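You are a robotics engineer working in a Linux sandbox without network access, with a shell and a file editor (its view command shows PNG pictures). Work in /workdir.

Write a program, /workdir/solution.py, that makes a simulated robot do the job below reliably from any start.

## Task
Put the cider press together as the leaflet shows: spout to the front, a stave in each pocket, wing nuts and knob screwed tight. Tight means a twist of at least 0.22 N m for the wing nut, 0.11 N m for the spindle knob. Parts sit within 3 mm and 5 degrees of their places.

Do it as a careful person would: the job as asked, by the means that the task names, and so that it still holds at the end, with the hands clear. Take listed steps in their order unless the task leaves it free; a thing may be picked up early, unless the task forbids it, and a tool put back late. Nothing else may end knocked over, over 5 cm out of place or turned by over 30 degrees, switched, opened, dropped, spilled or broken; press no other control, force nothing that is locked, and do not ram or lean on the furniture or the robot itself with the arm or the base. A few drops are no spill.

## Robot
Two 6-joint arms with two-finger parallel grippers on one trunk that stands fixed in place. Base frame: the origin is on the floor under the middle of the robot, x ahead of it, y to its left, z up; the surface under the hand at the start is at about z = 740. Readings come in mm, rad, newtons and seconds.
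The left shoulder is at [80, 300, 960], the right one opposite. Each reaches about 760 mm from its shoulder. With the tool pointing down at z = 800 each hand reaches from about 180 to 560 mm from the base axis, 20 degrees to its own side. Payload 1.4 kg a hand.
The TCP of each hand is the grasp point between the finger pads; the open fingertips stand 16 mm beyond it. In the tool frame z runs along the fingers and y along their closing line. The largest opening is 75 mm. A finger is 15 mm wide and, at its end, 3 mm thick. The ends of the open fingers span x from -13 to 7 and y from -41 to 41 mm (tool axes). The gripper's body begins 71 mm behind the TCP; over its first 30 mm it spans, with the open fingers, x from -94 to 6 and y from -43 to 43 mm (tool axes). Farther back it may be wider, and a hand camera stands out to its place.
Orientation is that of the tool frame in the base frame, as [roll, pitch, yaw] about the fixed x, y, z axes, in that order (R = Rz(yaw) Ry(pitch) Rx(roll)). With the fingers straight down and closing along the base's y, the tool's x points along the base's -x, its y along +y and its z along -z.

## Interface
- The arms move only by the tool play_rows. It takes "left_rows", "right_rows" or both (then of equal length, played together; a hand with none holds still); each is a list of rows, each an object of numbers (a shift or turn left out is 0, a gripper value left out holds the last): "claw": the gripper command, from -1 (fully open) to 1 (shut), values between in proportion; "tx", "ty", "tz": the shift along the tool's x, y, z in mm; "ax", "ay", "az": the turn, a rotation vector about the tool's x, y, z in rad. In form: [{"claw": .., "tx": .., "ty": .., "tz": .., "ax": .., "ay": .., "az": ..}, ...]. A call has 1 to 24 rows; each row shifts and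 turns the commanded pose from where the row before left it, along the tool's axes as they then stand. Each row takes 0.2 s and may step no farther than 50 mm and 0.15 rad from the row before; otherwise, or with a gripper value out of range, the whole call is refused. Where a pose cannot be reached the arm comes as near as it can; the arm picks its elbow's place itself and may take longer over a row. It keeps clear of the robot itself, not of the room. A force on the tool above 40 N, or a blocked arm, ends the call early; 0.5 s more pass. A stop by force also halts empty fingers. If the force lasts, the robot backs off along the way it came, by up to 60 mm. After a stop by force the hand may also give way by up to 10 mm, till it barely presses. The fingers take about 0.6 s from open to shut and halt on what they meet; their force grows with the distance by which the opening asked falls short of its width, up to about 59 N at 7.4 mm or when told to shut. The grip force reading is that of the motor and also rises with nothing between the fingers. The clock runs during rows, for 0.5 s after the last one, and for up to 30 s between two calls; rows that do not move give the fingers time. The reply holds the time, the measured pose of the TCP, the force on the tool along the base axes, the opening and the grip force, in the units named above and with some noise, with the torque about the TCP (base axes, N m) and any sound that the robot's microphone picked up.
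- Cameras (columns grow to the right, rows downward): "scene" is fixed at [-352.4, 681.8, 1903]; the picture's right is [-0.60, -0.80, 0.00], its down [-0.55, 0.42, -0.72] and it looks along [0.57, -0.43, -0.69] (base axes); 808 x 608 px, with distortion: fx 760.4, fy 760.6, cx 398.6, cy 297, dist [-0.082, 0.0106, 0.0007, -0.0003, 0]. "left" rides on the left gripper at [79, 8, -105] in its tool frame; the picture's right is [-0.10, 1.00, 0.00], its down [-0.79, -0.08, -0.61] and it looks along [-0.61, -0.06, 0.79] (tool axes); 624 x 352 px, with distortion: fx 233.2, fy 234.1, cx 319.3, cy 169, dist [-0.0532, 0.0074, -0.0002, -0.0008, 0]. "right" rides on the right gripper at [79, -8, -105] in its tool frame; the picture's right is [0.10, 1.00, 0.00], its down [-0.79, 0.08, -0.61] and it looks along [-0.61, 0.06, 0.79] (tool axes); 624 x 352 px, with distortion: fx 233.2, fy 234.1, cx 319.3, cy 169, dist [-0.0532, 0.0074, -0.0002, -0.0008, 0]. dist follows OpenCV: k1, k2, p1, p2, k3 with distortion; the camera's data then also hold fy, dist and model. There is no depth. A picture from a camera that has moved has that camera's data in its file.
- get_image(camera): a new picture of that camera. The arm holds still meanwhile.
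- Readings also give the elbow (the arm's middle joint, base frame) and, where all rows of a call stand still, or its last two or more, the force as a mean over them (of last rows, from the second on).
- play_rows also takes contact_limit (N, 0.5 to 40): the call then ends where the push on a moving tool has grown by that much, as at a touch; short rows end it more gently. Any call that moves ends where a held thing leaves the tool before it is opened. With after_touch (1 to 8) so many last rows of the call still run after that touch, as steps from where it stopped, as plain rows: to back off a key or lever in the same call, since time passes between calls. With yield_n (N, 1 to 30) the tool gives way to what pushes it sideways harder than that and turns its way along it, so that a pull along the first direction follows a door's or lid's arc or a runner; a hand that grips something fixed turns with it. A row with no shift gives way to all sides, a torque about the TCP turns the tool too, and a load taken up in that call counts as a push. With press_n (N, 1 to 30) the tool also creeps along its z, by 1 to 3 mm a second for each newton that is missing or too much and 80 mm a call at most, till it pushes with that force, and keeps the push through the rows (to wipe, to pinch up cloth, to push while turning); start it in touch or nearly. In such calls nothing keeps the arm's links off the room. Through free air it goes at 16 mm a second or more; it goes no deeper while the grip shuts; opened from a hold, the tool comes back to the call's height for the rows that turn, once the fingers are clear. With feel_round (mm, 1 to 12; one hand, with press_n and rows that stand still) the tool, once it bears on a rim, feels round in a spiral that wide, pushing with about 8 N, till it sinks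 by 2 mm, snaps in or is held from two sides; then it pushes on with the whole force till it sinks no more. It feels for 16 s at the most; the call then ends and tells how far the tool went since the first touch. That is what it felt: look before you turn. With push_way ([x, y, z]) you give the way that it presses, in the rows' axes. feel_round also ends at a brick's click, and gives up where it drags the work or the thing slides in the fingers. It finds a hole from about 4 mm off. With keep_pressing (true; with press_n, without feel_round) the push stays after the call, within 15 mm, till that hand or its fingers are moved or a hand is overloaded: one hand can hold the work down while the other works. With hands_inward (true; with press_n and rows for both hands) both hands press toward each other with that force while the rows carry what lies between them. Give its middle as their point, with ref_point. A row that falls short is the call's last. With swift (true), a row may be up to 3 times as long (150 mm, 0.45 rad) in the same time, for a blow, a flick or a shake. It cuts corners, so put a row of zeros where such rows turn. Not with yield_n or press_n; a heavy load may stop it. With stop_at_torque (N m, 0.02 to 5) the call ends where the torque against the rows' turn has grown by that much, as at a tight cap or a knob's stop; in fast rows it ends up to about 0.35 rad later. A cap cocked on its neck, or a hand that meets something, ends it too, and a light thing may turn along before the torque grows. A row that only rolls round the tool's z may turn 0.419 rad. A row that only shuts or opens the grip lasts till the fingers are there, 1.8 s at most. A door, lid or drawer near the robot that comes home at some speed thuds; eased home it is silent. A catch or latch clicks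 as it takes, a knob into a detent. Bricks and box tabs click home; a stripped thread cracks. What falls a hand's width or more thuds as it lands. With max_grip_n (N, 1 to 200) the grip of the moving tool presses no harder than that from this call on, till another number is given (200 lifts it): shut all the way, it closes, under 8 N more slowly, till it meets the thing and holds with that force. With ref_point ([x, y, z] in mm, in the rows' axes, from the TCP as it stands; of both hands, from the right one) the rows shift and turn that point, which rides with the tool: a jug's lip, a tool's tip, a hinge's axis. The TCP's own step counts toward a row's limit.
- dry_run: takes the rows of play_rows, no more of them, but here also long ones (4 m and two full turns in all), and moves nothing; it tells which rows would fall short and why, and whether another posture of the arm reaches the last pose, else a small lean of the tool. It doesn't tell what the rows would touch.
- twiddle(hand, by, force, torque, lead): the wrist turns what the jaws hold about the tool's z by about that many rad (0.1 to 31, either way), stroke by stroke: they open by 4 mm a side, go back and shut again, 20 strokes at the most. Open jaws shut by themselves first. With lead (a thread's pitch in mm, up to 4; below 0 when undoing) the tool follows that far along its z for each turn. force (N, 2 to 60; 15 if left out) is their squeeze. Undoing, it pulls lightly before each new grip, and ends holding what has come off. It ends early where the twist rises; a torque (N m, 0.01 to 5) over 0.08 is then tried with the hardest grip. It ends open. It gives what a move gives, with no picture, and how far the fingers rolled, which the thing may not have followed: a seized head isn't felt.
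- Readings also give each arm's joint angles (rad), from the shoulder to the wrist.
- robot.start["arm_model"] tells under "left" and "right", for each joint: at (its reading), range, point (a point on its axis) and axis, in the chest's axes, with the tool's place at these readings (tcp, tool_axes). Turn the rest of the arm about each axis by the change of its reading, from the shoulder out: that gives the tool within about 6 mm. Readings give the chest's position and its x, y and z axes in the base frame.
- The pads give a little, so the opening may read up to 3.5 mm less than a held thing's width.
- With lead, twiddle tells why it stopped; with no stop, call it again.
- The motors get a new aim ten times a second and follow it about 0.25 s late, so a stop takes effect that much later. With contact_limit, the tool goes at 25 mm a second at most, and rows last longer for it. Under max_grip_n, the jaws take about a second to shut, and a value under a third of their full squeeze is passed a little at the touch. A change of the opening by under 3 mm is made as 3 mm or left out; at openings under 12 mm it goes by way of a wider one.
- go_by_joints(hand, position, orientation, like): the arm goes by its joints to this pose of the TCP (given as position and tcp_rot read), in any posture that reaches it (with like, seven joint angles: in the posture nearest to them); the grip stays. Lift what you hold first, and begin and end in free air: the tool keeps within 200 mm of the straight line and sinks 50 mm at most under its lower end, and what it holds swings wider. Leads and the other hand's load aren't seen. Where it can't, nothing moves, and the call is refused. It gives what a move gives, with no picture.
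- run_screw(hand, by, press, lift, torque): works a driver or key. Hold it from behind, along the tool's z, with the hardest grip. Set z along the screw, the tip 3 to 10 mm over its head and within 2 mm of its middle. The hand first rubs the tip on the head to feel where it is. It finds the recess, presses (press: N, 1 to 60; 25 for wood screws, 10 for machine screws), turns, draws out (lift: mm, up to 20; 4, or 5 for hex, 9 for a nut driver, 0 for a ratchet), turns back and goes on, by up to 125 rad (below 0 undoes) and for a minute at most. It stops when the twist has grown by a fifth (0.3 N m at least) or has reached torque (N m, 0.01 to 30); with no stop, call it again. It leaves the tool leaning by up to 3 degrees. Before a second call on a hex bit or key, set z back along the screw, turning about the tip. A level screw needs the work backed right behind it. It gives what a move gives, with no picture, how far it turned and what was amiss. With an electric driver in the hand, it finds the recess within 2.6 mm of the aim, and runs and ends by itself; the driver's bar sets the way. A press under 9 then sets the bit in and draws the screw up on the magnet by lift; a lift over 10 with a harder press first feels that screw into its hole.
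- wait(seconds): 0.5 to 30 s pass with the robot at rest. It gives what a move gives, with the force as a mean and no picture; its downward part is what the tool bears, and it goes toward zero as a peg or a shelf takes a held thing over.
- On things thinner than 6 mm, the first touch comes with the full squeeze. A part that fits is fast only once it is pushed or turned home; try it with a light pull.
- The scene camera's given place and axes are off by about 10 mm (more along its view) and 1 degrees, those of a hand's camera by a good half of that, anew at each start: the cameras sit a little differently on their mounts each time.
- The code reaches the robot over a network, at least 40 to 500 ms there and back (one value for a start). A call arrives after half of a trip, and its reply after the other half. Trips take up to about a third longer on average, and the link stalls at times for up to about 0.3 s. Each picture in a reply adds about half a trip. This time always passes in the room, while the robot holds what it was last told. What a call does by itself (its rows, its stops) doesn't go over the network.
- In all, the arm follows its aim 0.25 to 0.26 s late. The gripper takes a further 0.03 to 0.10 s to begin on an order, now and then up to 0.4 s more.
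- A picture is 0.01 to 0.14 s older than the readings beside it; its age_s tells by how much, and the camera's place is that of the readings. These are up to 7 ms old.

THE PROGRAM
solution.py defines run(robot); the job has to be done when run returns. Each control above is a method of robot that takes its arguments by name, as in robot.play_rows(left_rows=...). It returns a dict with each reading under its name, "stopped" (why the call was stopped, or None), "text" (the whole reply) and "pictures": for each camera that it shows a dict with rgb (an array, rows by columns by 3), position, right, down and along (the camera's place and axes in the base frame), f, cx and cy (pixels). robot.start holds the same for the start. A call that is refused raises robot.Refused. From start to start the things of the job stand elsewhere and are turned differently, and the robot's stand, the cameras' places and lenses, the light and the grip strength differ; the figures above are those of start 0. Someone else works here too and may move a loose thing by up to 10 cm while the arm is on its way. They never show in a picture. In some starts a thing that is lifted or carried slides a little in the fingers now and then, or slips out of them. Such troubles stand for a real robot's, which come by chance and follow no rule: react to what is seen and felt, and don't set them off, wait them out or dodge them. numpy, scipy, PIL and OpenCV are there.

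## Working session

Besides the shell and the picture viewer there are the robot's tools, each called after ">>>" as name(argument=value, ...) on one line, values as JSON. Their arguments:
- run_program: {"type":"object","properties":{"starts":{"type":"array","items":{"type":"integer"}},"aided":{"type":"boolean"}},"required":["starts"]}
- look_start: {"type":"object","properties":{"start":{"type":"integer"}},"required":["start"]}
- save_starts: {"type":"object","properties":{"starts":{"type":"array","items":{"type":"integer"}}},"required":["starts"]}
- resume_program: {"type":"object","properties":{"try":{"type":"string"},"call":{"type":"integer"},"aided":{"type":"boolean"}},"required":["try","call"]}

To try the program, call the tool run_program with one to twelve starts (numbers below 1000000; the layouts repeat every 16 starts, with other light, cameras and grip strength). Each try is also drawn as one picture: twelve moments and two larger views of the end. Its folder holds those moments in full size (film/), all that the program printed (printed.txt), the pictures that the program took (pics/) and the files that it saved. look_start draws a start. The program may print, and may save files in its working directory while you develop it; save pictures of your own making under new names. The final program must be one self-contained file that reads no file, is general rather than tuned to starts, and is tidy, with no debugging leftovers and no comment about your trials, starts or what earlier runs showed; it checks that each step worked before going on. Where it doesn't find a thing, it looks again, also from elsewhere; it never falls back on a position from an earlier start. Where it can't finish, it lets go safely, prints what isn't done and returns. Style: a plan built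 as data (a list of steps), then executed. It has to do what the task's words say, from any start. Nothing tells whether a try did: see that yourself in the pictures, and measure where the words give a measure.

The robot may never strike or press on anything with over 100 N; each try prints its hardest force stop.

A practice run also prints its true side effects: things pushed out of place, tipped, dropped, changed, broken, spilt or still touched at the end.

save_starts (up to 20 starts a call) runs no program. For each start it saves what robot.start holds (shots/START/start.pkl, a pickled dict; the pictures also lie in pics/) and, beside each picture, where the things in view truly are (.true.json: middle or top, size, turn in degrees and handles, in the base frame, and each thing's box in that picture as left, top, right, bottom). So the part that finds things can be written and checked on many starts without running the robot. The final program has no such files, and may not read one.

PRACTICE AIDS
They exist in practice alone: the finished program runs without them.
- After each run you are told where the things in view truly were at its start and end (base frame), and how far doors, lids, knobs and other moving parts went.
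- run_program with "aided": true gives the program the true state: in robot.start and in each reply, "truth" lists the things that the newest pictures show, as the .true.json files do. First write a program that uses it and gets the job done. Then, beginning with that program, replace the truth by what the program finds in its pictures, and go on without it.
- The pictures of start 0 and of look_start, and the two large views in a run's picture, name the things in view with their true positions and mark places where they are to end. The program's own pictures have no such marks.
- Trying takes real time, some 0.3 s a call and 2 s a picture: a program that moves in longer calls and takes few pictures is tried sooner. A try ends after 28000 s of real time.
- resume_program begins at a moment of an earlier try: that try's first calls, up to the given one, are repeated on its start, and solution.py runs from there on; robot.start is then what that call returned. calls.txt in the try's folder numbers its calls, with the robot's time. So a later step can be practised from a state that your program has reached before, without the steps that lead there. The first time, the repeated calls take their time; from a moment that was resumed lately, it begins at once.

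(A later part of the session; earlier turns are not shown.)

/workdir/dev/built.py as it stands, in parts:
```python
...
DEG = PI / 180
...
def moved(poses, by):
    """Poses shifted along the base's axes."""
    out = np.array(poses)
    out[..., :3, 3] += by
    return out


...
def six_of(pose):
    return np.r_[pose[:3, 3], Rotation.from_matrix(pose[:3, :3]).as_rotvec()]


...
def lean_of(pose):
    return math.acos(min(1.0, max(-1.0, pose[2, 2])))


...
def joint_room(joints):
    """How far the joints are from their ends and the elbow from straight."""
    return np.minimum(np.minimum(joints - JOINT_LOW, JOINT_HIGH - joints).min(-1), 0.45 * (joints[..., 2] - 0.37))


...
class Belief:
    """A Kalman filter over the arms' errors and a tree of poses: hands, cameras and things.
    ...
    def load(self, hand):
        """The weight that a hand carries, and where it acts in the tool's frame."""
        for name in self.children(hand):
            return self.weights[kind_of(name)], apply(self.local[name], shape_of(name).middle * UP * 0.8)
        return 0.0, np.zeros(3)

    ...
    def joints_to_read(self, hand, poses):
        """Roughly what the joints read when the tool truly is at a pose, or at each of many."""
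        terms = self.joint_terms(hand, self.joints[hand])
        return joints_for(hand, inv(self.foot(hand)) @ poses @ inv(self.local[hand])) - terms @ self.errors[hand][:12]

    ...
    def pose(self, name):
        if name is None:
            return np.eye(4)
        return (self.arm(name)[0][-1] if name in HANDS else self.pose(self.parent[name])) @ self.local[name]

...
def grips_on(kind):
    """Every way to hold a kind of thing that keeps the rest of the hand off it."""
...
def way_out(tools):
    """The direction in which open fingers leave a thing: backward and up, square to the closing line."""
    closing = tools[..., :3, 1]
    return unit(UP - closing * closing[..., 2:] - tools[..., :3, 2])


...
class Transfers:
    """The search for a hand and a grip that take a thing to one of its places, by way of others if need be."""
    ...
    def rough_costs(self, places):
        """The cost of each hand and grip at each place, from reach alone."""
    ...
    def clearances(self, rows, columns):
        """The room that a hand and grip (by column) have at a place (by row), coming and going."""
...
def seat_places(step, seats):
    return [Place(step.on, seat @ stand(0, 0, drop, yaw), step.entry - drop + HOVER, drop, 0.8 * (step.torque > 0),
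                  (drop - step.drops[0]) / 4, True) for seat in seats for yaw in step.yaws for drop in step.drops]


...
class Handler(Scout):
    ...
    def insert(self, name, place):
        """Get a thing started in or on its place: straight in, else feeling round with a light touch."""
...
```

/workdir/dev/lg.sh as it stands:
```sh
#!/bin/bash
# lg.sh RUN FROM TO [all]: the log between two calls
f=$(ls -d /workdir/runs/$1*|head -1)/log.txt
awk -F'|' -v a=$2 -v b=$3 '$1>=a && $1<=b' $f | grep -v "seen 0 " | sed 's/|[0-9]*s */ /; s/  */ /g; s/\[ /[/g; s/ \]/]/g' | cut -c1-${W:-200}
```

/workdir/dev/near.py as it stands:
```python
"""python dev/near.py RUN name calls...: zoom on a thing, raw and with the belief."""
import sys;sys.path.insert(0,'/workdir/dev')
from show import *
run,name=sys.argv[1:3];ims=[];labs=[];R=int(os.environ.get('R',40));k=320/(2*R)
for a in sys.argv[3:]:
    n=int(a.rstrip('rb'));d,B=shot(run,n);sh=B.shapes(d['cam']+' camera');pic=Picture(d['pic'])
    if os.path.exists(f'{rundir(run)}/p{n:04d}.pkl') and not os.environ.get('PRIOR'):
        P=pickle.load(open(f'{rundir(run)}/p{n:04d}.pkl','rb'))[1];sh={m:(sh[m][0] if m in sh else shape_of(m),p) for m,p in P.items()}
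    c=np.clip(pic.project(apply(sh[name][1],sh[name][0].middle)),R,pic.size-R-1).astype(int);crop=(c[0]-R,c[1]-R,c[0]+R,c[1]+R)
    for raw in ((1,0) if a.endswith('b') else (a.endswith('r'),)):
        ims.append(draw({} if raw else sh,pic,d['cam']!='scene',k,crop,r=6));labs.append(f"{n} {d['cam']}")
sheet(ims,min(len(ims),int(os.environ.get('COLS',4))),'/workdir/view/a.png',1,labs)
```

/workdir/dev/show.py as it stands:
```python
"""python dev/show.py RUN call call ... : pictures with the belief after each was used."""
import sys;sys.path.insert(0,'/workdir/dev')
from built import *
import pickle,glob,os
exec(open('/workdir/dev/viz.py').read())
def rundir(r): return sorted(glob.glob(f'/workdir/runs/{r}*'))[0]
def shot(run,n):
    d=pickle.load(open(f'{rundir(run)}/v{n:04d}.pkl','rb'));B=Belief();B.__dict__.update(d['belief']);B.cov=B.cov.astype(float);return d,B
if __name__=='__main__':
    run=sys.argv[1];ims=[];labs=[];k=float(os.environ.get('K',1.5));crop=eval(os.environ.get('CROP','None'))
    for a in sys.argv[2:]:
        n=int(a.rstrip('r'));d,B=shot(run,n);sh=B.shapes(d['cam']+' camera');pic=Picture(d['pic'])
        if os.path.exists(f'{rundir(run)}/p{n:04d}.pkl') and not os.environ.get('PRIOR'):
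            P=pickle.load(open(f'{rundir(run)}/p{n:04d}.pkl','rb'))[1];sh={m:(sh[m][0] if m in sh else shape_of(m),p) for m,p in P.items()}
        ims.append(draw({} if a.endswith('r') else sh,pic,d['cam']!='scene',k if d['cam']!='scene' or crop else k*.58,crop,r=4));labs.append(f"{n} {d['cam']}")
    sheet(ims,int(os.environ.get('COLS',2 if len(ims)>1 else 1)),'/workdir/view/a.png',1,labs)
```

View /workdir/runs/036_start0/film.png

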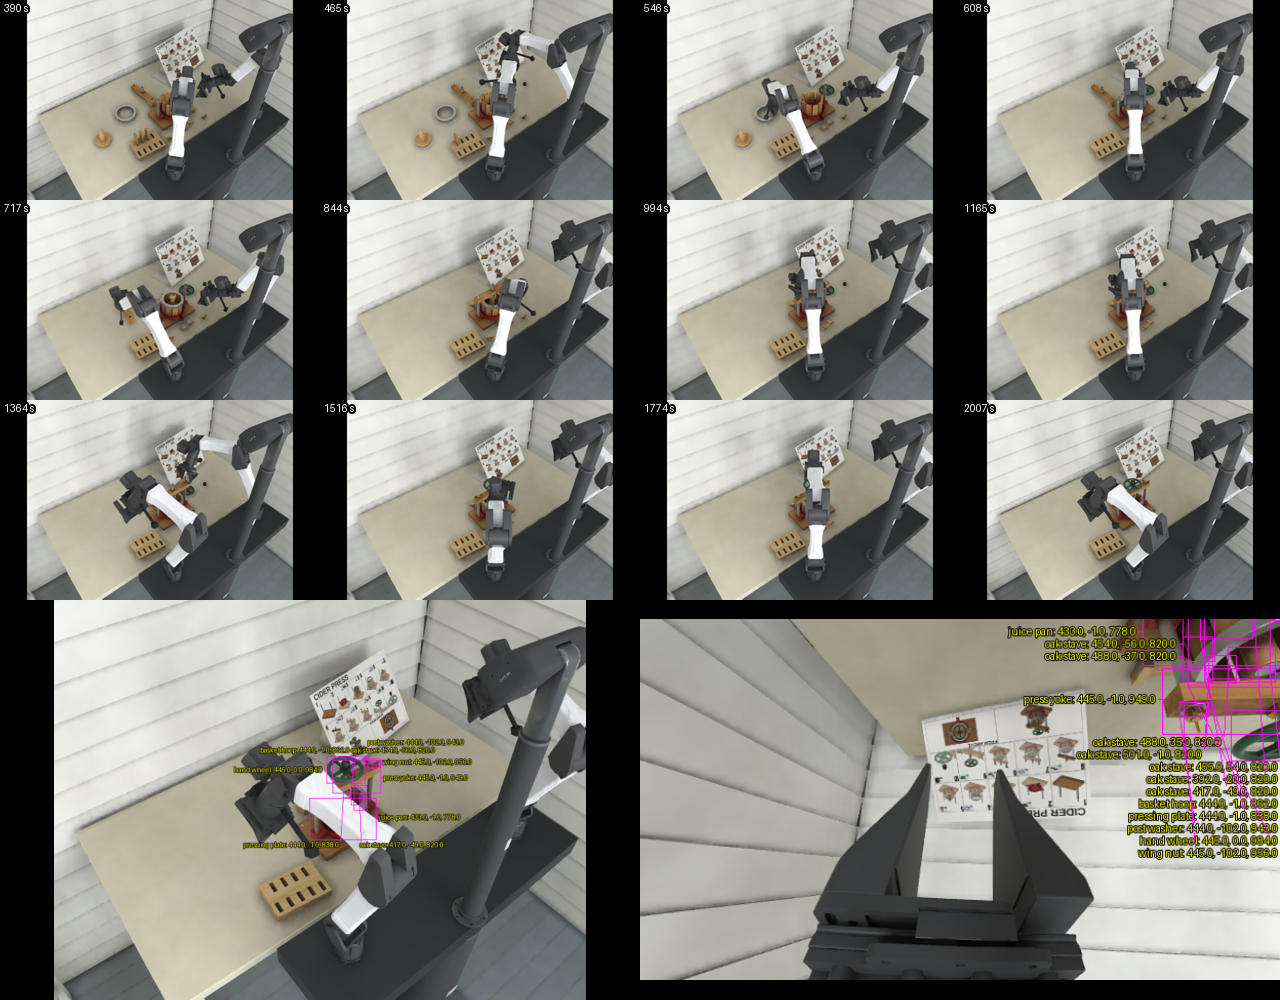

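```bash
cd /workdir; W=190 dev/lg.sh 036 706 745 | grep -v " ok sup" | head -90
```

```text
706 wait 0 {'seconds': 0.5} l [332.8 88.2 1031.3] F[1.3 -0.9 0.8] T[0.02, 0.0, 0.0] w75.0 r [436.5 -19.9 1039.2] F[0. 0.7 0.5] T[0.0, -0.05, 0.0] w42.9
706 CHECKPOINT 18 
706 FETCH knob right w 26 tilt 40 at [513.4 -357.2 740.]
706 travel right
707 play 20 r [493.9 -362. 801.] F[5. -1.2 -2.4] T[0.02, 0.08, 0.03] w37.9
709 play 3 r [501.4 -361.3 770.7] F[-2.8 0.4 0.9] T[0.02, 0.04, 0.03] w37.9
711 play 2 r [506.3 -358.8 750.2] F[-2.2 0.1 1.2] T[0.03, 0.05, 0.03] w37.9
712 play 1 r [507.8 -359.2 751.2] F[0. -0.9 -0.1] T[-0.01, -0.01, 0.01] w25.4
713 play 3 r [510.3 -360.4 771.6] F[4.1 -0.2 -2.1] T[0.01, 0.04, -0.04] w25.4
714 PUT knob yoke [0. 0. 99.5] yaw 75 tilt 40 drop 8
714 travel right
715 play 23 r [446.2 -13.7 1040.7] F[-1.5 -0.3 -1.] T[0.02, 0.04, -0.01] w25.4
717 play 1 r [446.7 -11.9 1019.7] F[3.8 2.1 1.2] T[-0.04, 0.03, -0.02] w25.4
718 R base NO sup 0.00 seen 1 sur -1
718 doubt 1.26 weight 0.15
719 play 5 l [332.8 8.5 1028.9] F[-1.6 0.9 0.4] T[0.07, 0.04, 0.05] w75.0
720 L base NO sup 0.63 seen 8 sur 2 [0. 0.4 -0.2] [0.1 0. 0.]
721 play 1 r [446.5 -10.8 1020.4] F[7. 3.2 2.1] T[-0.03, 0.06, 0.07] w25.4
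721 off knob [-0. 0.5 7.] [-0.3 0.1 0.1]
722 play 5 r [446.9 -12. 1016.2] F[-0.6 -1.1 1.1] T[-0.01, -0.01, 0.03] w25.1
723 play 10 r [443.4 -10.9 1014.2] F[-4.6 -2.9 -0.6] T[0.04, -0.07, 0.1] w25.0
724 play 4 r [443.5 -10.9 1022.7] F[-1.9 -1.6 -0.8] T[0.0, -0.06, 0.02] w25.0
725 play 8 r [446.1 -10.6 1023.2] F[-7.1 -4.1 -5.1] T[0.05, -0.01, -0.01] w25.0
728 play 1 r [447.7 -12.1 1018.6] F[4.9 2.5 2.2] T[-0.09, 0.0, 0.0] w24.9
728 off knob [0.2 -0.3 6.1] [-0.2 0.2 -0.]
729 play 5 r [447.4 -13.2 1015.1] F[2.9 2. 3.8] T[-0.08, 0.06, -0.01] w24.9
730 play 24 r [447. -12.5 1014.8] F[2.4 1. 5.9] T[-0.11, 0.06, 0.01] w24.9
731 play 10 r [443.8 -11.1 1012.5] F[-2.7 -2.4 1.8] T[-0.08, -0.19, 0.07] w24.9
732 play 4 r [443.8 -10.9 1014.] F[3.5 3.3 -1.6] T[0.06, -0.06, 0.03] w24.9
733 play 1 r [444. -10.9 1013.7] F[3.3 3.1 3.7] T[-0.17, 0.16, -0.01] w24.9
734 play 1 r [443.8 -10.9 1013.4] F[0.9 0.5 0.6] T[0.0, -0.02, -0.01] w37.9
735 play 4 r [426.8 -22.6 1058.6] F[-0.9 -1.3 -3.8] T[0.05, -0.07, -0.03] w37.9
736 off knob [-0.2 0.4 2.6] [-0.3 -1.9 -45.]
737 play 18 r [295.5 -351.5 1089.5] F[-0.1 1.9 -0.6] T[-0.03, -0.03, -0.11] w37.9
737 travel left
738 play 11 l [424.4 6.7 1056.3] F[-4. 1.9 -1.9] T[-0.01, -0.08, -0.03] w40.0
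740 play 4 l [437.2 1.8 1026.9] F[-0.1 0.4 0.6] T[0.07, 0.05, 0.03] w40.0
742 play 10 l [440.4 -8.2 1020.7] F[-4.6 7.4 -3.5] T[-0.06, 0.03, -0.05] w40.0
743 play 1 l [440.2 -6.9 1019.8] F[1. -0.6 0.1] T[-0.01, 0.04, 0.0] w24.8
744 play 19 {'stop_at_torque': 0.11} l [444.8 4.3 1024.2] F[-6.8 0.9 -3.2] T[0.04, -0.03, 0.03] w24.8
745 play 1 l [445.2 4.7 1025.2] F[-2.9 1.6 -1.] T[0.01, 0.0, -0.03] w39.8
```

```bash
cd /workdir; W=170 dev/lg.sh 036 745 779 | grep -v -e "pan ok" -e "stave" -e "base " -e hoop -e plate | head -70; cd /workdir; R=50 python dev/near.py 036 "knob" 736 746 752 756 770 776 2>&1 | tail -3
```

```text
745 play 1 l [445.2 4.7 1025.2] F[-2.9 1.6 -1.] T[0.01, 0.0, -0.03] w39.8
746 L wheel ok sup 0.69 seen 499 sur 3 [0.2 0.9 -0.2] [-0. 0. 0.]
746 L yoke ok sup 0.59 seen 157 sur 2 [0.1 0.3 -0.1] [0.1 -0.1 0.1]
746 L knob ok sup 0.84 seen 56 sur 1 [-0.1 -0. 0.1] [-0.7 -0.3 1.3]
747 play 19 l [440. -8.8 1019.6] F[-3.8 6.5 -3.1] T[0.0, 0.0, -0.05] w39.8
748 play 1 l [439.5 -7.3 1019.5] F[-0.8 1.8 -0.1] T[-0.13, -0.09, 0.02] w25.3
749 play 19 {'stop_at_torque': 0.11} l [445.3 5. 1024.] F[-9.8 1.6 -3.2] T[-0.14, -0.24, 0.07] w25.2
750 play 1 l [445.3 5.2 1024.4] F[0.3 -0.9 -0.1] T[0.02, -0.02, -0.06] w40.2
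751 L wheel ok sup 0.70 seen 493 sur 4 [0.3 1. 0.] [-0.1 0. -0.]
751 L yoke ok sup 0.61 seen 159 sur 2 [0.1 0.2 -0.1] [0.1 -0.1 0.]
751 L knob ok sup 0.86 seen 55 sur 0 [0. -0.1 0.2] [0.1 0.2 -3.8]
752 play 19 l [439.1 -8.3 1019.1] F[-4.2 7.6 -3.6] T[-0.06, 0.04, -0.01] w40.2
753 play 1 l [438.6 -8.1 1019.6] F[-0.4 0.1 0.2] T[-0.01, 0.12, -0.04] w25.7
754 play 19 {'stop_at_torque': 0.11} l [445.8 5.7 1024.2] F[-9.6 2.5 -4.1] T[0.09, -0.14, 0.04] w25.7
755 play 1 l [445.8 6. 1023.4] F[1.3 -1.1 -0.2] T[0.03, 0.04, 0.03] w39.7
756 L wheel ok sup 0.69 seen 485 sur 3 [0.5 0.8 0.] [-0. 0. -0.]
756 L yoke ok sup 0.62 seen 165 sur 2 [0.1 0.1 0.] [0. -0.1 0.1]
756 L knob ok sup 0.87 seen 55 sur 1 [-0.1 -0. 0.2] [-0.6 -0.4 -2.2]
757 play 19 l [438.6 -8.8 1018.5] F[-1.7 3.3 0.4] T[-0.08, 0.05, -0.05] w39.7
758 play 1 l [438.7 -7.7 1018.3] F[-1.6 2.3 0.5] T[-0.04, -0.08, -0.04] w25.7
759 play 19 {'stop_at_torque': 0.11} l [445.5 6. 1023.3] F[-1.7 0.1 0.1] T[-0.01, 0.0, 0.04] w25.6
760 play 1 l [445.4 6.1 1022.9] F[-2.3 -0.1 -1.4] T[0.02, -0.06, 0.05] w39.6
761 L wheel ok sup 0.68 seen 475 sur 1 [0.3 0.6 -0.] [0. 0. 0.1]
761 L yoke ok sup 0.64 seen 168 sur 4 [0.1 0.5 -0.] [0.1 -0.1 0.1]
761 L knob ok sup 0.86 seen 55 sur 2 [0.2 -0. 0.3] [0.4 -0.4 15.2]
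762 play 19 l [439.4 -8.8 1017.5] F[4.4 -6. 3.7] T[0.03, 0.06, 0.0] w39.6
763 play 1 l [438.8 -7.7 1016.9] F[0.5 -1.7 0.5] T[-0.04, 0.06, -0.04] w25.0
764 play 19 {'stop_at_torque': 0.11} l [445.5 5.6 1021.2] F[-2.7 -0.8 -0.2] T[0.17, -0.01, 0.03] w24.9
765 play 1 l [445.4 5.6 1021.3] F[-0.7 -0.7 0.4] T[0.02, 0.0, -0.01] w39.9
766 L wheel ok sup 0.67 seen 470 sur 2 [0.3 0.5 -0.1] [-0. 0.1 0.1]
766 L yoke ok sup 0.65 seen 176 sur 2 [-0. 0.2 -0.2] [0. -0. -0.]
766 L knob ok sup 0.84 seen 55 sur 2 [-0.2 0.2 0.2] [0.7 0.2 16.]
767 play 19 l [439.1 -7.4 1016.5] F[-0.7 1.8 -0.4] T[-0.07, 0.05, -0.05] w39.9
768 play 1 l [439.4 -7. 1016.8] F[0.1 -0.6 0.8] T[-0.05, -0.01, -0.02] w25.2
769 play 19 {'stop_at_torque': 0.11} l [445.3 5.2 1021.2] F[-0.8 1. -0.9] T[-0.16, -0.03, 0.03] w25.0
770 play 1 l [444.4 5.8 1021.3] F[-2.6 0.5 -1.6] T[0.01, -0.01, 0.01] w40.0
771 L wheel ok sup 0.68 seen 472 sur 2 [0.1 0.7 -0.1] [-0. 0. 0.1]
771 L yoke ok sup 0.63 seen 176 sur 2 [0.1 0.5 0.1] [0.1 -0.1 0.]
771 L knob ok sup 0.83 seen 55 sur 1 [0.2 -0.2 0.2] [-0.5 -0.6 9.3]
772 play 19 l [439.6 -7.7 1015.6] F[-3.6 7.4 -3.9] T[-0.02, 0.0, -0.05] w40.0
773 play 1 l [438.9 -7.5 1016.1] F[0.3 -0.6 0.9] T[-0.09, -0.02, 0.02] w25.6
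774 play 19 {'stop_at_torque': 0.11} l [444.9 5.1 1020.6] F[-8.9 2.2 -4.6] T[-0.14, -0.17, 0.09] w25.5
775 play 1 l [445.4 5.2 1020.8] F[-3. 0.6 -2.1] T[-0.02, -0.05, 0.0] w40.5
776 L wheel ok sup 0.68 seen 469 sur 1 [-0. 0.6 -0.2] [0. 0. 0.]
776 L yoke ok sup 0.63 seen 175 sur 1 [-0. 0.2 -0.1] [0. -0. -0.]
776 L knob ok sup 0.86 seen 55 sur 5 [-0.3 -0.1 0.1] [-1.9 -0.4 3.]
777 play 19 l [438.2 -9. 1015.3] F[-3.6 7.1 -2.9] T[-0.03, 0.06, -0.04] w40.5
778 play 1 l [438.1 -7.7 1015.5] F[0.9 -2. 2.1] T[0.01, 0.12, 0.02] w25.7
779 play 19 {'stop_at_torque': 0.11} l [445.4 6.1 1020.8] F[7.7 -1.6 4.1] T[0.1, 0.18, -0.01] w25.7
    d=pickle.load(open(f'{rundir(run)}/v{n:04d}.pkl','rb'));B=Belief();B.__dict__.update(d['belief']);B.cov=B.cov.astype(float);return d,B
                  ~~~~^^^^^^^^^^^^^^^^^^^^^^^^^^^^^^^^^^^^
FileNotFoundError: [Errno 2] No such file or directory: '/workdir/runs/036_start0/v0752.pkl'
```

```bash
cd /workdir; W=170 dev/lg.sh 036 316 403 | grep -v -e " ok sup" | head -100
```

```text
316 wait 0 {'seconds': 0.5} l [433.1 12. 936.6] F[0.7 -1. -1.1] T[-0.02, 0.01, 0.02] w44.0 r [346.5 -157.9 845.2] F[0.3 -0.1 0.9] T[0.05, 0.03, -0.01] w75.0
316 CHECKPOINT 12 
316 FETCH yoke left w 26.8 tilt 61 at [670.4 59.5 740.9]
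316 travel left
317 play 16 l [662.8 91.3 854.3] F[-5.8 0.8 1.1] T[0.01, -0.01, 0.0] w39.0
319 play 3 l [666.6 76.9 828.8] F[-10.9 1.5 1.7] T[-0.01, -0.1, -0.07] w39.0
321 play 2 l [669.5 65.7 808.7] F[-5.4 0.8 1.5] T[0.0, 0.04, -0.02] w39.0
322 play 1 l [669.7 65.9 808.9] F[-3.3 0.1 1.] T[0.0, -0.03, -0.01] w29.1
322 MISHAP the fingers closed to 29.1 mm on the yoke
323 play 1 l [671.6 66. 811.8] F[-2.6 -0.3 0.5] T[-0.02, -0.03, 0.01] w39.1
324 play 4 l [662.2 89.3 852.6] F[7.4 -0.5 -0.5] T[0.04, 0.01, 0.03] w39.1
324 INSPECT yoke
325 play 13 l [644.9 135.4 838.3] F[6.9 -1.8 -2.1] T[-0.01, -0.03, -0.03] w75.0
326 FETCH yoke left w 26.8 tilt 60 at [669.6 60. 740.3]
326 travel left
327 play 13 l [662.7 88.3 855.1] F[-2.4 -0.2 -0.2] T[0.02, 0.03, 0.06] w39.0
328 L cradle NO sup 0.55 seen 13 sur 3 [0.2 -0.3 0.5] [-0.1 -0.1 -0.]
329 play 3 l [667. 75.4 829.6] F[9.2 -0.9 -1.] T[0.05, 0.08, -0.11] w39.0
331 play 2 l [669.7 64.3 810.9] F[2.1 0. 0.4] T[-0.02, 0.08, -0.06] w39.0
332 play 1 l [670. 64.7 810.6] F[-3.8 0.4 0.6] T[-0.02, -0.02, -0.01] w29.1
332 MISHAP the fingers closed to 29.1 mm on the yoke
333 play 1 l [670.7 65.1 812.6] F[-1.9 0. 0.2] T[-0.03, -0.05, 0.01] w39.1
334 play 4 l [661.7 87.6 853.5] F[2.8 -1. -1.4] T[0.0, -0.01, 0.03] w39.1
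334 INSPECT yoke
335 play 13 l [642.8 134.8 839.7] F[-0.3 0.5 -2.1] T[0.0, -0.04, -0.1] w75.0
336 L cradle NO sup 0.00 seen 1 sur -1
336 FETCH yoke left w 26.8 tilt 60 at [668.6 60.2 740.8]
336 travel left
337 play 13 l [662.6 88. 856.4] F[-6.2 0.9 0.7] T[0.02, 0.0, 0.07] w39.0
338 L cradle NO sup 0.41 seen 11 sur 1 [0.3 0.2 -0.3] [0. 0.1 0.1]
339 play 3 l [668.2 78.9 828.7] F[0. -0.3 1.4] T[0.03, 0.05, -0.03] w39.0
341 play 3 l [670.1 65.6 809.2] F[0.8 0.6 0.9] T[0.0, 0.06, -0.03] w39.0
342 play 1 l [670.1 65.5 809.1] F[-0.9 0.4 0.2] T[0.0, 0.03, -0.01] w29.1
342 MISHAP the fingers closed to 29.1 mm on the yoke
343 play 1 l [670.1 66. 808.8] F[1.6 -0.3 0.9] T[-0.01, 0.07, -0.01] w39.1
344 play 4 l [660.1 89.2 849.] F[8.3 -1.5 -1.6] T[0.0, -0.03, 0.03] w39.1
344 INSPECT yoke
345 play 13 l [643.1 134.7 837.8] F[0.5 -0.8 -0.7] T[0.0, -0.04, -0.08] w75.0
346 L cradle NO sup 0.00 seen 3 sur -1
346 FETCH yoke left w 26.8 tilt 60 at [668.1 60.4 740.5]
346 travel left
347 play 13 l [661.2 87.1 854.] F[-10.5 0.9 0.5] T[-0.05, -0.03, -0.02] w39.0
348 L cradle NO sup 0.56 seen 12 sur 6 [-0.4 -0.4 0.7] [-0.1 -0.1 -0.1]
349 play 3 l [667.2 77. 827.9] F[-11.9 1.8 1.7] T[-0.02, -0.01, 0.02] w39.0
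351 play 2 l [671.3 67.4 808.9] F[-0.1 0. 0.6] T[0.04, 0.05, 0.02] w39.0
352 play 1 l [670.8 66.5 809.] F[-1.4 0.3 -0.2] T[0.05, -0.01, -0.01] w39.0
353 play 1 l [672.8 64.9 811.1] F[-3.5 0.5 0.4] T[0.05, -0.05, 0.03] w39.0
354 play 1 l [672.2 64.1 811.3] F[-3.1 1.3 0.3] T[-0.01, -0.02, -0.02] w29.0
354 MISHAP the fingers closed to 29.0 mm on the yoke
355 play 1 l [672. 64.1 810.5] F[0.9 0.4 0.1] T[0.05, 0.01, -0.02] w39.0
356 play 4 l [661.8 87. 849.4] F[2.8 -0.2 -0.8] T[0.0, -0.04, 0.07] w39.0
356 INSPECT yoke
357 play 13 l [643.6 136. 838.9] F[8.1 -3.5 -1.2] T[0.01, 0.07, 0.05] w75.0
358 L cradle NO sup 0.00 seen 1 sur -1
358 FETCH yoke left w 22 tilt 52 at [668.7 61.3 740.8]
358 travel left
359 play 6 l [653.8 68. 877.4] F[-6.4 2.4 -0.6] T[-0.04, -0.08, -0.02] w36.0
361 play 3 l [665.4 60.7 853.6] F[-5.3 1.8 0.] T[0.0, 0.02, -0.03] w36.0
363 play 2 l [671.9 56. 831.8] F[-5.7 2.2 0.4] T[-0.06, -0.02, 0.0] w36.0
364 play 1 l [673.1 55.7 832.3] F[1.3 -0.4 0.7] T[0.01, 0.04, 0.01] w21.1
365 play 3 l [668. 58.2 841.2] F[1.4 -0.8 -5.] T[-0.04, -0.06, 0.0] w21.1
366 PUT yoke None [638. 230. 740.] yaw 80 tilt 60 drop 0.0
366 travel left
367 play 8 l [630.9 232.5 872.5] F[3.8 -0.6 -3.2] T[0.0, 0.11, 0.06] w21.1
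369 play 3 l [631.2 232.6 839.4] F[-1.3 -0.3 -2.9] T[0.02, 0.1, 0.03] w21.1
370 play 2 l [625.9 232.3 829.8] F[-1.9 -0.5 2.1] T[0.04, 0.15, 0.03] w21.1
371 play 1 l [625.5 231.2 830.4] F[0.3 -0.1 -0.3] T[0.04, 0.03, 0.02] w36.1
372 play 4 l [605.3 245.6 872.1] F[1.1 -0.5 -1.9] T[0.01, -0.08, 0.09] w36.1
373 off yoke [-3.8 5.9 -0.1] [0.1 0.2 -0.]
373 FETCH yoke left w 33.6 tilt 30 at [631.5 227.3 739.9]
373 travel left
374 play 9 l [616.3 230.4 835.6] F[-7.7 0.5 -0.2] T[-0.01, -0.1, -0.03] w47.1
376 play 3 l [623.8 226.7 806.6] F[-3.4 0.1 0.7] T[-0.01, 0.03, -0.06] w47.1
378 play 2 l [629.6 226.1 785.5] F[-4.5 0.6 0.7] T[-0.01, 0.05, 0.0] w47.1
379 play 1 l [631.6 225.2 784.5] F[2.9 1.1 -0.3] T[0.01, 0.0, -0.02] w47.1
380 play 1 l [631.2 224.4 783.7] F[-1.9 0.1 -0.2] T[-0.01, -0.02, -0.05] w47.1
381 play 1 l [630.8 225.7 783.6] F[-4.2 0.1 0.2] T[-0.04, -0.09, -0.04] w33.7
382 play 3 l [631.4 224.3 802.7] F[-6.8 1. -3.2] T[-0.02, -0.04, -0.03] w33.7
383 PUT yoke base [0. 0. 158.] yaw 0 tilt 30 drop 0
383 travel left
384 play 19 l [444.2 1.8 1006.9] F[9.5 -5.7 0.1] T[0.06, 0.05, -0.05] w33.7
386 play 1 l [444.4 -0.3 987.1] F[5.6 -2.6 -1.4] T[0.04, 0.01, 0.0] w33.7
387 doubt 0.73 weight 4.19
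388 play 11 r [324.6 -7.5 982.3] F[1.5 -3.2 -3.3] T[0.01, -0.01, 0.09] w75.0
390 play 1 l [443.7 1.4 989.2] F[9.7 -5.9 0.2] T[0.01, 0.07, 0.03] w33.7
390 off yoke [1.2 -0.5 45.6] [-0.1 -0.4 -0.]
391 play 1 l [443.3 0.7 988.1] F[1. 0.2 -4.2] T[0.03, 0.0, 0.01] w33.7
391 off yoke [1.2 -0.5 44.7] [-0. -0.3 0.1]
392 play 1 l [443.3 0.7 988.2] F[0.1 -0.9 -4.3] T[-0.02, -0.01, 0.0] w33.7
392 off yoke [1.1 -0.7 44.8] [-0.1 -0.3 0.]
393 play 8 l [443.8 -0.2 985.7] F[4.3 -1.4 0.2] T[0.27, 0.01, -0.03] w33.7
393 off yoke [2. -2.5 42.4] [-1.2 -1.4 -0.1]
394 play 24 l [442.6 1. 982.5] F[2.6 -1. 0.] T[-0.01, -0.04, -0.02] w33.7
394 off yoke [0.3 -0.4 39.5] [-0.2 -0.3 -0.]
395 play 24 l [442.9 1.7 974.6] F[4.1 -1.3 -2.4] T[0.02, 0.05, 0.02] w33.7
395 off yoke [0.5 0.8 31.7] [0.3 0. 0.2]
395 off yoke [0.5 0.8 31.7] [0.3 0. 0.2]
396 play 5 l [442.5 0.9 962.6] F[2.2 -0.3 -1.8] T[0.08, 0.03, -0.02] w33.7
396 off yoke [0.6 -0.1 19.6] [-0.2 -0.5 0.]
396 off yoke [0.6 -0.1 19.6] [-0.2 -0.5 0.]
```

```bash
cd /workdir; W=150 dev/lg.sh 036 779 840 | grep -v -e "pan ok" -e "stave" -e "base " -e hoop -e plate -e "wheel ok" -e "yoke ok" | head -70; W=170 dev/lg.sh 036 425 445 | grep -v -e " ok sup" | head -40
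```

```text
779 play 19 {'stop_at_torque': 0.11} l [445.4 6.1 1020.8] F[7.7 -1.6 4.1] T[0.1, 0.18, -0.01] w25.7
780 play 1 l [444.9 6.3 1019.6] F[-2.1 0.6 -0.7] T[0.01, -0.03, 0.02] w39.7
781 L knob ok sup 0.85 seen 55 sur 1 [0.2 0. 0.3] [0.5 0.5 8.3]
782 play 19 l [437.9 -7.9 1014.7] F[-3.2 5.8 -3.6] T[-0.03, -0.02, -0.05] w39.7
783 play 1 l [438.3 -7.9 1015.] F[-0.9 1.9 0.3] T[-0.17, -0.2, -0.07] w25.4
784 play 19 {'stop_at_torque': 0.11} l [445.3 6.1 1019.5] F[-8.5 2.4 -3.2] T[-0.11, -0.16, -0.02] w25.2
785 play 1 l [445.6 5.8 1019.7] F[0.6 0.3 0.] T[0.0, 0.03, 0.02] w40.2
786 L knob ok sup 0.87 seen 55 sur 1 [-0.2 0.1 0.3] [-0.1 -0.4 10.6]
787 play 19 l [438.3 -7.8 1014.] F[-4. 6.9 -2.6] T[-0.02, -0.01, 0.02] w40.2
788 play 1 l [438.6 -7.7 1014.] F[-0.2 0.3 0.1] T[-0.06, 0.11, -0.01] w24.9
789 play 19 {'stop_at_torque': 0.11} l [445.2 5.1 1018.3] F[-6.8 0.5 -3.7] T[-0.06, 0.07, 0.06] w24.9
790 play 1 l [445.2 5.1 1018.6] F[-2.5 0.1 -1.9] T[0.01, -0.04, 0.02] w39.9
791 L knob ok sup 0.81 seen 55 sur 4 [0.1 -0.2 0.5] [-1.3 -1.2 -4.1]
792 play 19 l [438.4 -8.2 1012.5] F[-3.2 6.1 -2.9] T[-0.03, 0.0, -0.05] w39.9
793 play 1 l [438. -8.1 1012.7] F[-0.6 2.7 0.7] T[-0.13, -0.03, -0.03] w25.5
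794 play 19 {'stop_at_torque': 0.11} l [445.1 6.1 1017.2] F[-10.5 2.4 -2.2] T[0.05, -0.1, 0.07] w25.4
795 play 1 l [444.7 6.4 1017.6] F[-2. 0.2 -1.5] T[0.0, -0.05, 0.0] w40.4
796 L knob ok sup 0.86 seen 55 sur 2 [-0.2 0. 0.2] [0.3 1.5 -1.7]
797 play 19 l [437.4 -7.5 1013.8] F[-4.2 8.6 -2.7] T[-0.06, 0.05, -0.07] w40.4
798 play 1 l [438.1 -8. 1013.5] F[0.8 -1.5 1.1] T[-0.05, -0.01, 0.01] w25.7
799 play 19 {'stop_at_torque': 0.11} l [445.2 6. 1017.9] F[-7.3 2. -4.] T[-0.12, -0.04, 0.08] w25.7
800 play 1 l [444.8 5.6 1018.2] F[-0.1 -1. -0.1] T[0.02, -0.03, -0.01] w39.7
801 L knob ok sup 0.84 seen 55 sur 2 [0.2 0. 0.1] [-0.3 -1.3 -0.6]
802 play 19 l [437.5 -6.8 1012.2] F[-3.5 6.1 -2.7] T[-0.09, 0.02, -0.02] w39.7
803 play 1 l [438. -7.8 1012.2] F[0.6 0. 1.] T[-0.05, 0.07, -0.02] w25.5
804 play 19 {'stop_at_torque': 0.11} l [444.4 4.7 1016.7] F[-9.1 1.4 -4.] T[-0.06, 0.02, 0.08] w25.4
805 play 1 l [443.5 6.3 1014.1] F[6. -1.8 2.9] T[0.03, 0.05, -0.02] w40.4
806 L knob ok sup 0.82 seen 55 sur 2 [-0.1 0.2 0.3] [-0.1 -0.2 -19.1]
807 play 19 l [437.9 -7. 1012.3] F[1.3 -4.5 1.9] T[-0.01, 0.03, 0.01] w40.4
808 play 1 l [438.1 -7.9 1012.3] F[1.3 -1.5 2.1] T[-0.03, 0.1, -0.03] w24.9
809 play 19 {'stop_at_torque': 0.11} l [445.3 6.4 1016.9] F[-9.2 0.4 -3.1] T[0.14, 0.08, 0.05] w24.9
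810 play 1 l [443.8 5.9 1014.9] F[1.1 -1. -0.3] T[0.01, 0.01, -0.01] w39.9
811 L knob ok sup 0.86 seen 55 sur 0 [0.1 0. -0.] [0.2 -0.1 -1.6]
812 play 19 l [436. -7.4 1011.3] F[-4.3 7.9 -3.7] T[-0.05, 0.02, -0.03] w39.9
813 play 1 l [437. -8.3 1012.] F[-0.8 2.4 0.2] T[-0.09, 0.01, 0.01] w25.4
814 play 19 {'stop_at_torque': 0.11} l [445. 6.3 1016.6] F[-3.4 0.2 -0.5] T[-0.03, 0.16, 0.01] w25.3
815 play 1 l [443.9 6.3 1013.5] F[1.3 -1.1 0.7] T[-0.01, -0.01, 0.04] w40.3
816 L knob ok sup 0.80 seen 54 sur 1 [-0.1 0. 0.2] [0.5 0.6 -0.]
817 play 19 l [437.1 -8.2 1010.] F[-3.4 6. -2.9] T[-0.03, 0.04, -0.03] w40.3
818 play 1 l [437.6 -7.8 1009.8] F[0. -0.9 1.5] T[-0.04, 0.06, 0.0] w25.7
819 play 19 {'stop_at_torque': 0.11} l [437. 0.6 1016.2] F[0.1 -0.1 -0.2] T[0.03, 0.07, -0.05] w25.7 stopped in row 10 (left hand): the torque grew by
820 play 2 l [437.7 1.5 1016.3] F[-3.9 1.4 -3.1] T[-0.01, -0.08, 0.19] w25.7
820 twist 0.54 lag [0.3 0.1 -0.2 0.3 1.4 1.2]
821 play 2 l [437.6 1.7 1016.6] F[-1.7 0.7 -2.7] T[-0.11, -0.1, 0.12] w25.7
821 twist 0.70 lag [0.5 0.1 -0. 0.1 1.7 1.4]
822 play 2 l [438. 2.4 1016.5] F[1. -0.8 0.8] T[0.09, 0.19, 0.21] w25.7
822 twist 0.71 lag [0.4 0.2 -0.4 0.5 1.5 1.3]
823 play 1 l [437.7 2. 1016.5] F[0.5 -0.4 -0.7] T[0.01, -0.01, 0.08] w39.7
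824 play 4 l [423. 16.5 1060.9] F[3.6 -1.8 0.2] T[-0.06, -0.08, -0.04] w39.7
825 L nut 2 ok sup 0.78 seen 29 sur 8 [0.4 0.1 -0.7] [0.5 -0.3 -0.2]
825 L knob ok sup 0.76 seen 48 sur 7 [-0.2 -0.1 0.2] [0.5 2.3 7.7]
825 MISHAP the knob is tight above its seat
825 INSPECT knob
826 play 19 l [453.5 82.1 1035.5] F[-4.4 -2.2 -1.1] T[0.09, -0.04, -0.01] w74.7
827 L nut 2 ok sup 0.64 seen 51 sur 3 [0.2 -0.4 0.2] [-0.4 -0.2 0.8]
827 L knob ok sup 0.95 seen 36 sur 3 [0.1 -1.1 0.1] [9.7 3.2 -5.5]
827 travel left
828 play 21 l [423.5 12.4 1048.3] F[2.6 -1.2 0.9] T[-0.03, 0.06, -0.06] w39.7
829 L knob ok sup 0.87 seen 48 sur 9 [-1. 1.9 -0.] [-3. 2.9 -7.9]
830 play 4 l [437.2 0.3 1020.7] F[2.3 -0.8 1.3] T[0.04, 0.09, -0.03] w39.7
831 L knob ok sup 0.90 seen 55 sur 4 [0.1 -0.4 0.1] [-2.8 -0.6 1.6]
832 play 10 l [438.4 -10.3 1011.3] F[-3.7 7. -3.] T[-0.05, 0.02, -0.06] w39.7
833 play 1 l [437.7 -8.5 1011.8] F[-1.5 2.2 0.4] T[-0.04, -0.01, 0.07] w25.6
834 play 19 {'stop_at_torque': 0.11} l [438.4 -7.2 1011.8] F[-2.2 3.8 -0.8] T[-0.05, -0.03, -0.04] w25.6 stopped in row 2 (left hand): the torque grew
835 play 2 l [438.9 -6. 1012.1] F[-1.3 -2.2 1.3] T[0.21, -0.01, 0.55] w25.6
835 twist 5.99 lag [-0. -0.9 1.4 -1.6 0.4 1.6]
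836 play 2 l [438.8 -6. 1012.4] F[0.5 -1.7 2.3] T[-0.02, -0.03, 0.29] w25.7
836 twist 2.59 lag [0.1 -0.5 0.5 -0.8 1. 1.9]
837 play 2 l [439.5 -5.7 1013.1] F[0.1 -2.7 0.9] T[-0.01, -0.05, 0.27] w25.7
837 twist 2.18 lag [0.2 -0.5 0.5 -0.5 1.3 1.8]
425 wait 0 {'seconds': 0.5} l [366. -78.4 997.] F[0.1 -0.9 1.6] T[0.02, 0.0, 0.01] w74.7 r [433.3 -119.3 1004.5] F[1. -0.1 -0.2] T[-0.02, -0.02, -0.05] w33.9
425 CHECKPOINT 14 
425 FETCH washer 1 left w 25 tilt 25 at [317.6 -35. 753.9]
426 play 13 r [292.3 -348.6 1087.6] F[1.7 0.1 1.9] T[-0.01, -0.05, 0.01] w33.9
426 travel left
427 play 19 l [301.8 -51.5 820.3] F[-0.9 2.3 0.6] T[-0.03, -0.02, -0.04] w34.2
429 play 3 l [303.7 -47.8 792.6] F[2.2 -3.9 -0.5] T[0.07, 0.02, 0.0] w34.2
431 play 2 l [308.3 -46.3 771.1] F[0.1 -0.4 1.] T[0.03, 0.0, 0.02] w34.2
432 play 1 l [310.2 -46. 771.9] F[-1.2 2.1 0.8] T[0.0, -0.05, 0.02] w34.2
433 play 1 l [308.8 -44.4 769.7] F[-1. 2.5 0.2] T[0.04, -0.03, 0.01] w34.2
434 play 1 l [308.6 -45. 768.9] F[0.1 -0.8 0.5] T[0.05, -0.02, -0.01] w22.9
435 play 3 l [310.2 -45.6 789.1] F[2.5 -5.3 -1.6] T[0.0, 0.0, 0.04] w22.9
436 MISHAP no grip takes the washer 1 to its place
437 play 3 l [310.5 -45.2 809.6] F[-0.8 -0.9 -1.3] T[-0.03, -0.03, -0.01] w22.9
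438 MISHAP no grip takes the washer 1 to its place
439 play 3 l [310.5 -46.4 828.3] F[0. 0.4 -2.8] T[-0.03, -0.03, -0.01] w22.9
440 MISHAP no grip takes the washer 1 to its place
441 play 3 l [311.4 -45.6 847.5] F[-0.9 1.1 -0.8] T[-0.01, -0.04, 0.03] w22.9
442 MISHAP no grip takes the washer 1 to its place
443 play 3 l [312.5 -46.2 865.6] F[0.2 -0.1 -1.3] T[0.01, -0.02, -0.03] w22.9
444 MISHAP no grip takes the washer 1 to its place
445 play 3 l [313.2 -45.9 883.7] F[-0.2 -0.5 -1.] T[-0.02, -0.03, 0.02] w22.9
```

```bash
cd /workdir; cat dev/near.py | head -30; cat > /tmp/a.py <<'E'
import sys;sys.path.insert(0,'/workdir/dev')
from built import *
import pickle,glob
np.set_printoptions(precision=1,suppress=True)
for f in sorted(glob.glob('/workdir/runs/036_start0/v0[789]*.pkl'))[::3]:
    d=pickle.load(open(f,'rb'));B=Belief();B.__dict__.update(d['belief']);B.tools={}
    if B.parent.get('knob')=='yoke': print(f[-8:],B.local['knob'][:3,3],'%.1f'%(lean_of(B.local['knob'])/DEG),B.local['wheel'][:3,3],B.local['yoke'][:3,3])
E
python /tmp/a.py; R=45 python dev/near.py 036 "knob" 736 825 827 829 2>&1 | tail -3
```

```text
"""python dev/near.py RUN name calls...: zoom on a thing, raw and with the belief."""
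import sys;sys.path.insert(0,'/workdir/dev')
from show import *
run,name=sys.argv[1:3];ims=[];labs=[];R=int(os.environ.get('R',40));k=320/(2*R)
for a in sys.argv[3:]:
    n=int(a.rstrip('rb'));d,B=shot(run,n);sh=B.shapes(d['cam']+' camera');pic=Picture(d['pic'])
    if os.path.exists(f'{rundir(run)}/p{n:04d}.pkl') and not os.environ.get('PRIOR'):
        P=pickle.load(open(f'{rundir(run)}/p{n:04d}.pkl','rb'))[1];sh={m:(sh[m][0] if m in sh else shape_of(m),p) for m,p in P.items()}
    c=np.clip(pic.project(apply(sh[name][1],sh[name][0].middle)),R,pic.size-R-1).astype(int);crop=(c[0]-R,c[1]-R,c[0]+R,c[1]+R)
    for raw in ((1,0) if a.endswith('b') else (a.endswith('r'),)):
        ims.append(draw({} if raw else sh,pic,d['cam']!='scene',k,crop,r=6));labs.append(f"{n} {d['cam']}")
sheet(ims,min(len(ims),int(os.environ.get('COLS',4))),'/workdir/view/a.png',1,labs)
0736.pkl [ -0.   -1.1 102.7] 0.8 [-0.1  0.4 80.2] [  0.3  -0.7 157.7]
0746.pkl [ -0.5  -0.3 101.3] 1.4 [-0.1  0.3 80.2] [  0.3  -0.7 157.7]
0761.pkl [-0.5 -0.3 99.7] 1.6 [-0.1  0.4 80.3] [  0.3  -0.6 157.7]
0776.pkl [-0.5 -0.3 98.3] 0.9 [-0.1  0.4 80.3] [  0.3  -0.6 157.7]
0791.pkl [-0.6 -0.3 96.7] 1.6 [-0.1  0.3 80.3] [  0.3  -0.6 157.7]
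0806.pkl [-0.6 -0.2 95.6] 0.4 [-0.1  0.4 80.3] [  0.3  -0.6 157.7]
0825.pkl [-0.5 -0.1 94.3] 0.7 [-0.1  0.4 80.3] [  0.3  -0.6 157.7]
0831.pkl [-0.2 -1.3 94.4] 8.0 [-0.1  0.3 80.3] [  0.3  -0.6 157.7]
0844.pkl [-0.4 -0.6 94.4] 5.5 [-0.1  0.3 80.3] [  0.3  -0.6 157.7]
0859.pkl [-0.4 -0.6 94.5] 5.2 [-0.1  0.3 80.3] [  0.3  -0.6 157.7]
0872.pkl [-0.4 -0.6 94.5] 5.2 [-0.1  0.3 80.4] [  0.3  -0.6 157.7]
0878.pkl [-0.3 -0.5 94.5] 4.9 [-0.1  0.3 80.4] [  0.3  -0.6 157.7]
0891.pkl [-0.3 -0.5 94.4] 4.8 [-0.1  0.4 80.4] [  0.3  -0.7 157.7]
0904.pkl [-0.4 -0.5 94.2] 4.8 [-0.1  0.3 80.4] [  0.3  -0.7 157.7]
0923.pkl [-0.3 -0.6 94.1] 5.0 [-0.1  0.3 80.4] [  0.3  -0.7 157.7]
0929.pkl [-0.2 -0.5 94.3] 4.5 [-0.1  0.3 80.4] [  0.3  -0.6 157.7]
0949.pkl [-0.1 -0.5 94.2] 4.5 [-0.1  0.3 80.4] [  0.3  -0.6 157.7]
0962.pkl [-0.2 -0.5 94.5] 4.8 [-0.1  0.3 80.4] [  0.3  -0.6 157.7]
0975.pkl [-0.2 -0.6 94.4] 5.2 [-0.1  0.3 80.4] [  0.3  -0.6 157.7]
```

View /workdir/view/a.png

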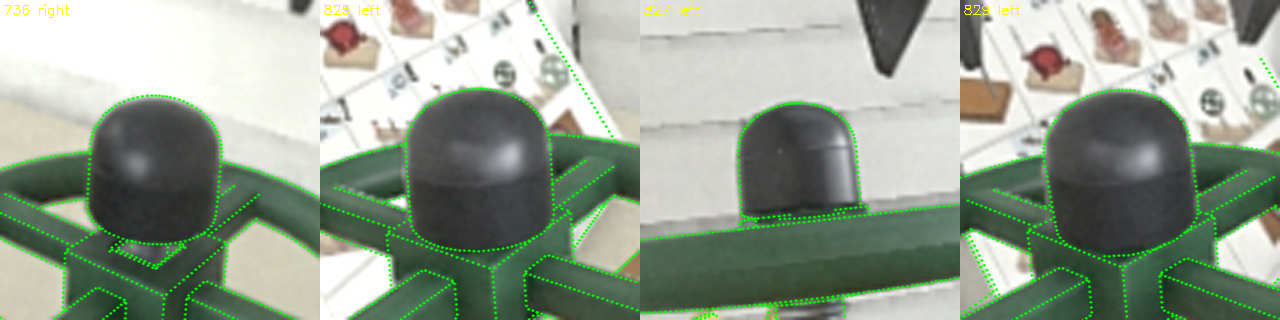

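```bash
cd /workdir; grep -c crack runs/036_start0/log.txt; W=150 dev/lg.sh 036 446 462 | grep -v -e " ok sup" | head -30; cat > /tmp/a.py <<'E'
import sys;sys.path.insert(0,'/workdir/dev')
from why import *
import pickle,glob
d=pickle.load(open('/workdir/runs/036_start0/v0438.pkl','rb'));B=Belief();B.__dict__.update(d['belief']);B.tools={};B.cov=B.cov.astype(float)
n='washer 1';st=PLAN[14];goals=seat_places(st,[POSTS[0]])
g=[g for g in grips_on('washer')][0]
print(six_of(inv(B.local[n])), B.local['washer 2'][:3,3])
T=Transfers(B,n,goals,held=g);T.grips=[g._replace(settled=inv(B.local[n]))];T.places=T.places[:1]+T.goals
C=T.rough_costs(T.places);print(C[1:,0].round(1))
rows=np.flatnonzero(np.isfinite(C[:,0]));print(T.clearances(rows,0*rows))
for p in goals[::2]:
    tool=B.pose('base')@p.pose@inv(B.local[n]);print(joint_room(B.joints_to_read('left',np.array([tool,moved(tool,p.rise*UP),moved(tool,50*way_out(tool))]))).round(2),end=' ')
E
python /tmp/a.py
```

```text
0
446 MISHAP no grip takes the washer 1 to its place
447 play 3 l [314.9 -46.2 902.1] F[-0.2 0. -0.6] T[0.02, -0.04, 0.01] w22.9
448 MISHAP no grip takes the washer 1 to its place
449 play 3 l [316.4 -46.3 921.1] F[1.6 -2.5 0.8] T[-0.01, 0.01, 0.05] w22.9
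450 PUT washer 1 base [0. 102. 208.6] yaw 0 tilt 24 drop 7
450 travel left
451 play 11 l [438.9 95.8 993.3] F[3.4 -3. 2.5] T[0.03, -0.01, 0.04] w22.9
453 play 1 l [437.8 97.7 976.9] F[3.7 -3.3 1.9] T[0.07, 0.03, 0.06] w22.9
454 doubt 1.16 weight 0.06
455 play 20 r [542.1 -22.8 995.5] F[5.1 1.4 1.2] T[-0.09, 0.1, -0.06] w75.0
456 R washer 1 NO sup 0.83 seen 7 sur 1 [0.7 0.1 -0.4] [0.3 -0.2 0.]
457 play 1 l [438.4 96.9 974.5] F[0.4 -1. 1.7] T[0.0, 0.03, -0.03] w22.9
457 off washer 1 [0.5 -0. 11.] [-0.2 -0.3 -0.]
458 play 7 l [437.3 97. 964.4] F[0.7 0.1 0.1] T[0.02, 0.0, 0.0] w22.9
458 off washer 1 [-0.3 0.6 1.2] [0. -0. 0.1]
458 off washer 1 [-0.3 0.6 1.2] [0. -0. 0.1]
459 play 1 l [436.9 97.1 964.5] F[-1.3 0.6 -0.8] T[-0.02, -0.01, 0.0] w33.9
460 play 4 l [426.5 94.7 1010.6] F[-1.6 0.7 -2.1] T[-0.01, -0.04, -0.02] w33.9
461 off washer 1 [-1. 0.4 -4.6] [-0.3 -0.3 0.3]
462 wait 0 {'seconds': 0.5} l [426.6 94.7 1010.8] F[0.1 0.5 -0.4] T[-0.07, 0.0, -0.04] w33.9 r [542.5 -22.7 995.4] F[-0.6 -0.5 -0.6] T[-0.01, 0.02, -0
462 CHECKPOINT 15 
462 FETCH nut 1 left w 18.8 tilt 20 at [289.4 -133.8 740.]
462 travel left
[-7.46 -1.85  9.81 -0.35  2.68  0.07] [  -0.67 -101.89  201.57]
[0.2 0.7 0.3 0.9 2.6 3.3 inf inf inf inf inf inf inf inf inf inf inf inf inf inf inf inf inf inf inf inf inf inf inf inf inf inf inf inf 1.1 1.7 0.2 0.7 0.2 0.7 0.2 0.7 0.2 0.7 0.2 0.7 0.2
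 0.7]
[-11.6   -2.31  -0.31  -2.33  -0.33  -2.32  -0.35  -2.19  -0.19  -2.17  -0.18  -2.17  -0.17  -2.15  -0.15  -2.19  -0.19  -2.22  -0.22  -2.26  -0.27]
[0.48 0.45 0.39] [0.44 0.38 0.25] [0.29 0.22 0.07] [ 0.12  0.03 -0.15] [-0.07 -0.17 -0.5 ] [-0.26 -0.39 -0.58] [-0.48 -0.59 -0.64] [-0.63 -0.65 -0.69] [-0.86 -0.86 -0.86] [-1.07 -1.07 -1.08] [-0.87 -0.87 -0.88] [-0.65 -0.66 -0.71] [-0.59 -0.62 -0.67] [-0.36 -0.56 -0.61] [-0.17 -0.27 -0.54] [ 0.02 -0.07 -0.29] [ 0.21  0.13 -0.04] [0.38 0.3  0.16] [0.46 0.43 0.33] [0.5  0.47 0.43] [0.52 0.49 0.46] [0.53 0.5  0.47] [0.53 0.5  0.47] [0.51 0.48 0.44] 
```

```bash
cd /workdir; tail -1 runs/036_start0/log.txt; R=60 python dev/near.py 036 "yoke" 320b 360b 2>&1 | tail -3; grep -n "def polygon" -A6 src/*.py
```

```text
976|2186s     play 20  l [ 294.3  350.3 1089.2] F[ 0.4 -0.3  2.3] T[-0.01, -0.01, 0.06] w39.7
src/b_mesh.py:38:def polygon(sides, apothem, yaw=0.0):
src/b_mesh.py-39-    radius = apothem / math.cos(PI / sides)
src/b_mesh.py-40-    return [(radius * math.cos(a), radius * math.sin(a)) for a in yaw + (np.arange(sides) + 0.5) * 2 * PI / sides]
src/b_mesh.py-41-
src/b_mesh.py-42-
src/b_mesh.py-43-def circle(radius, pose, n=20):
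src/b_mesh.py-44-    """The rim of a hole, as pairs of points."""
```

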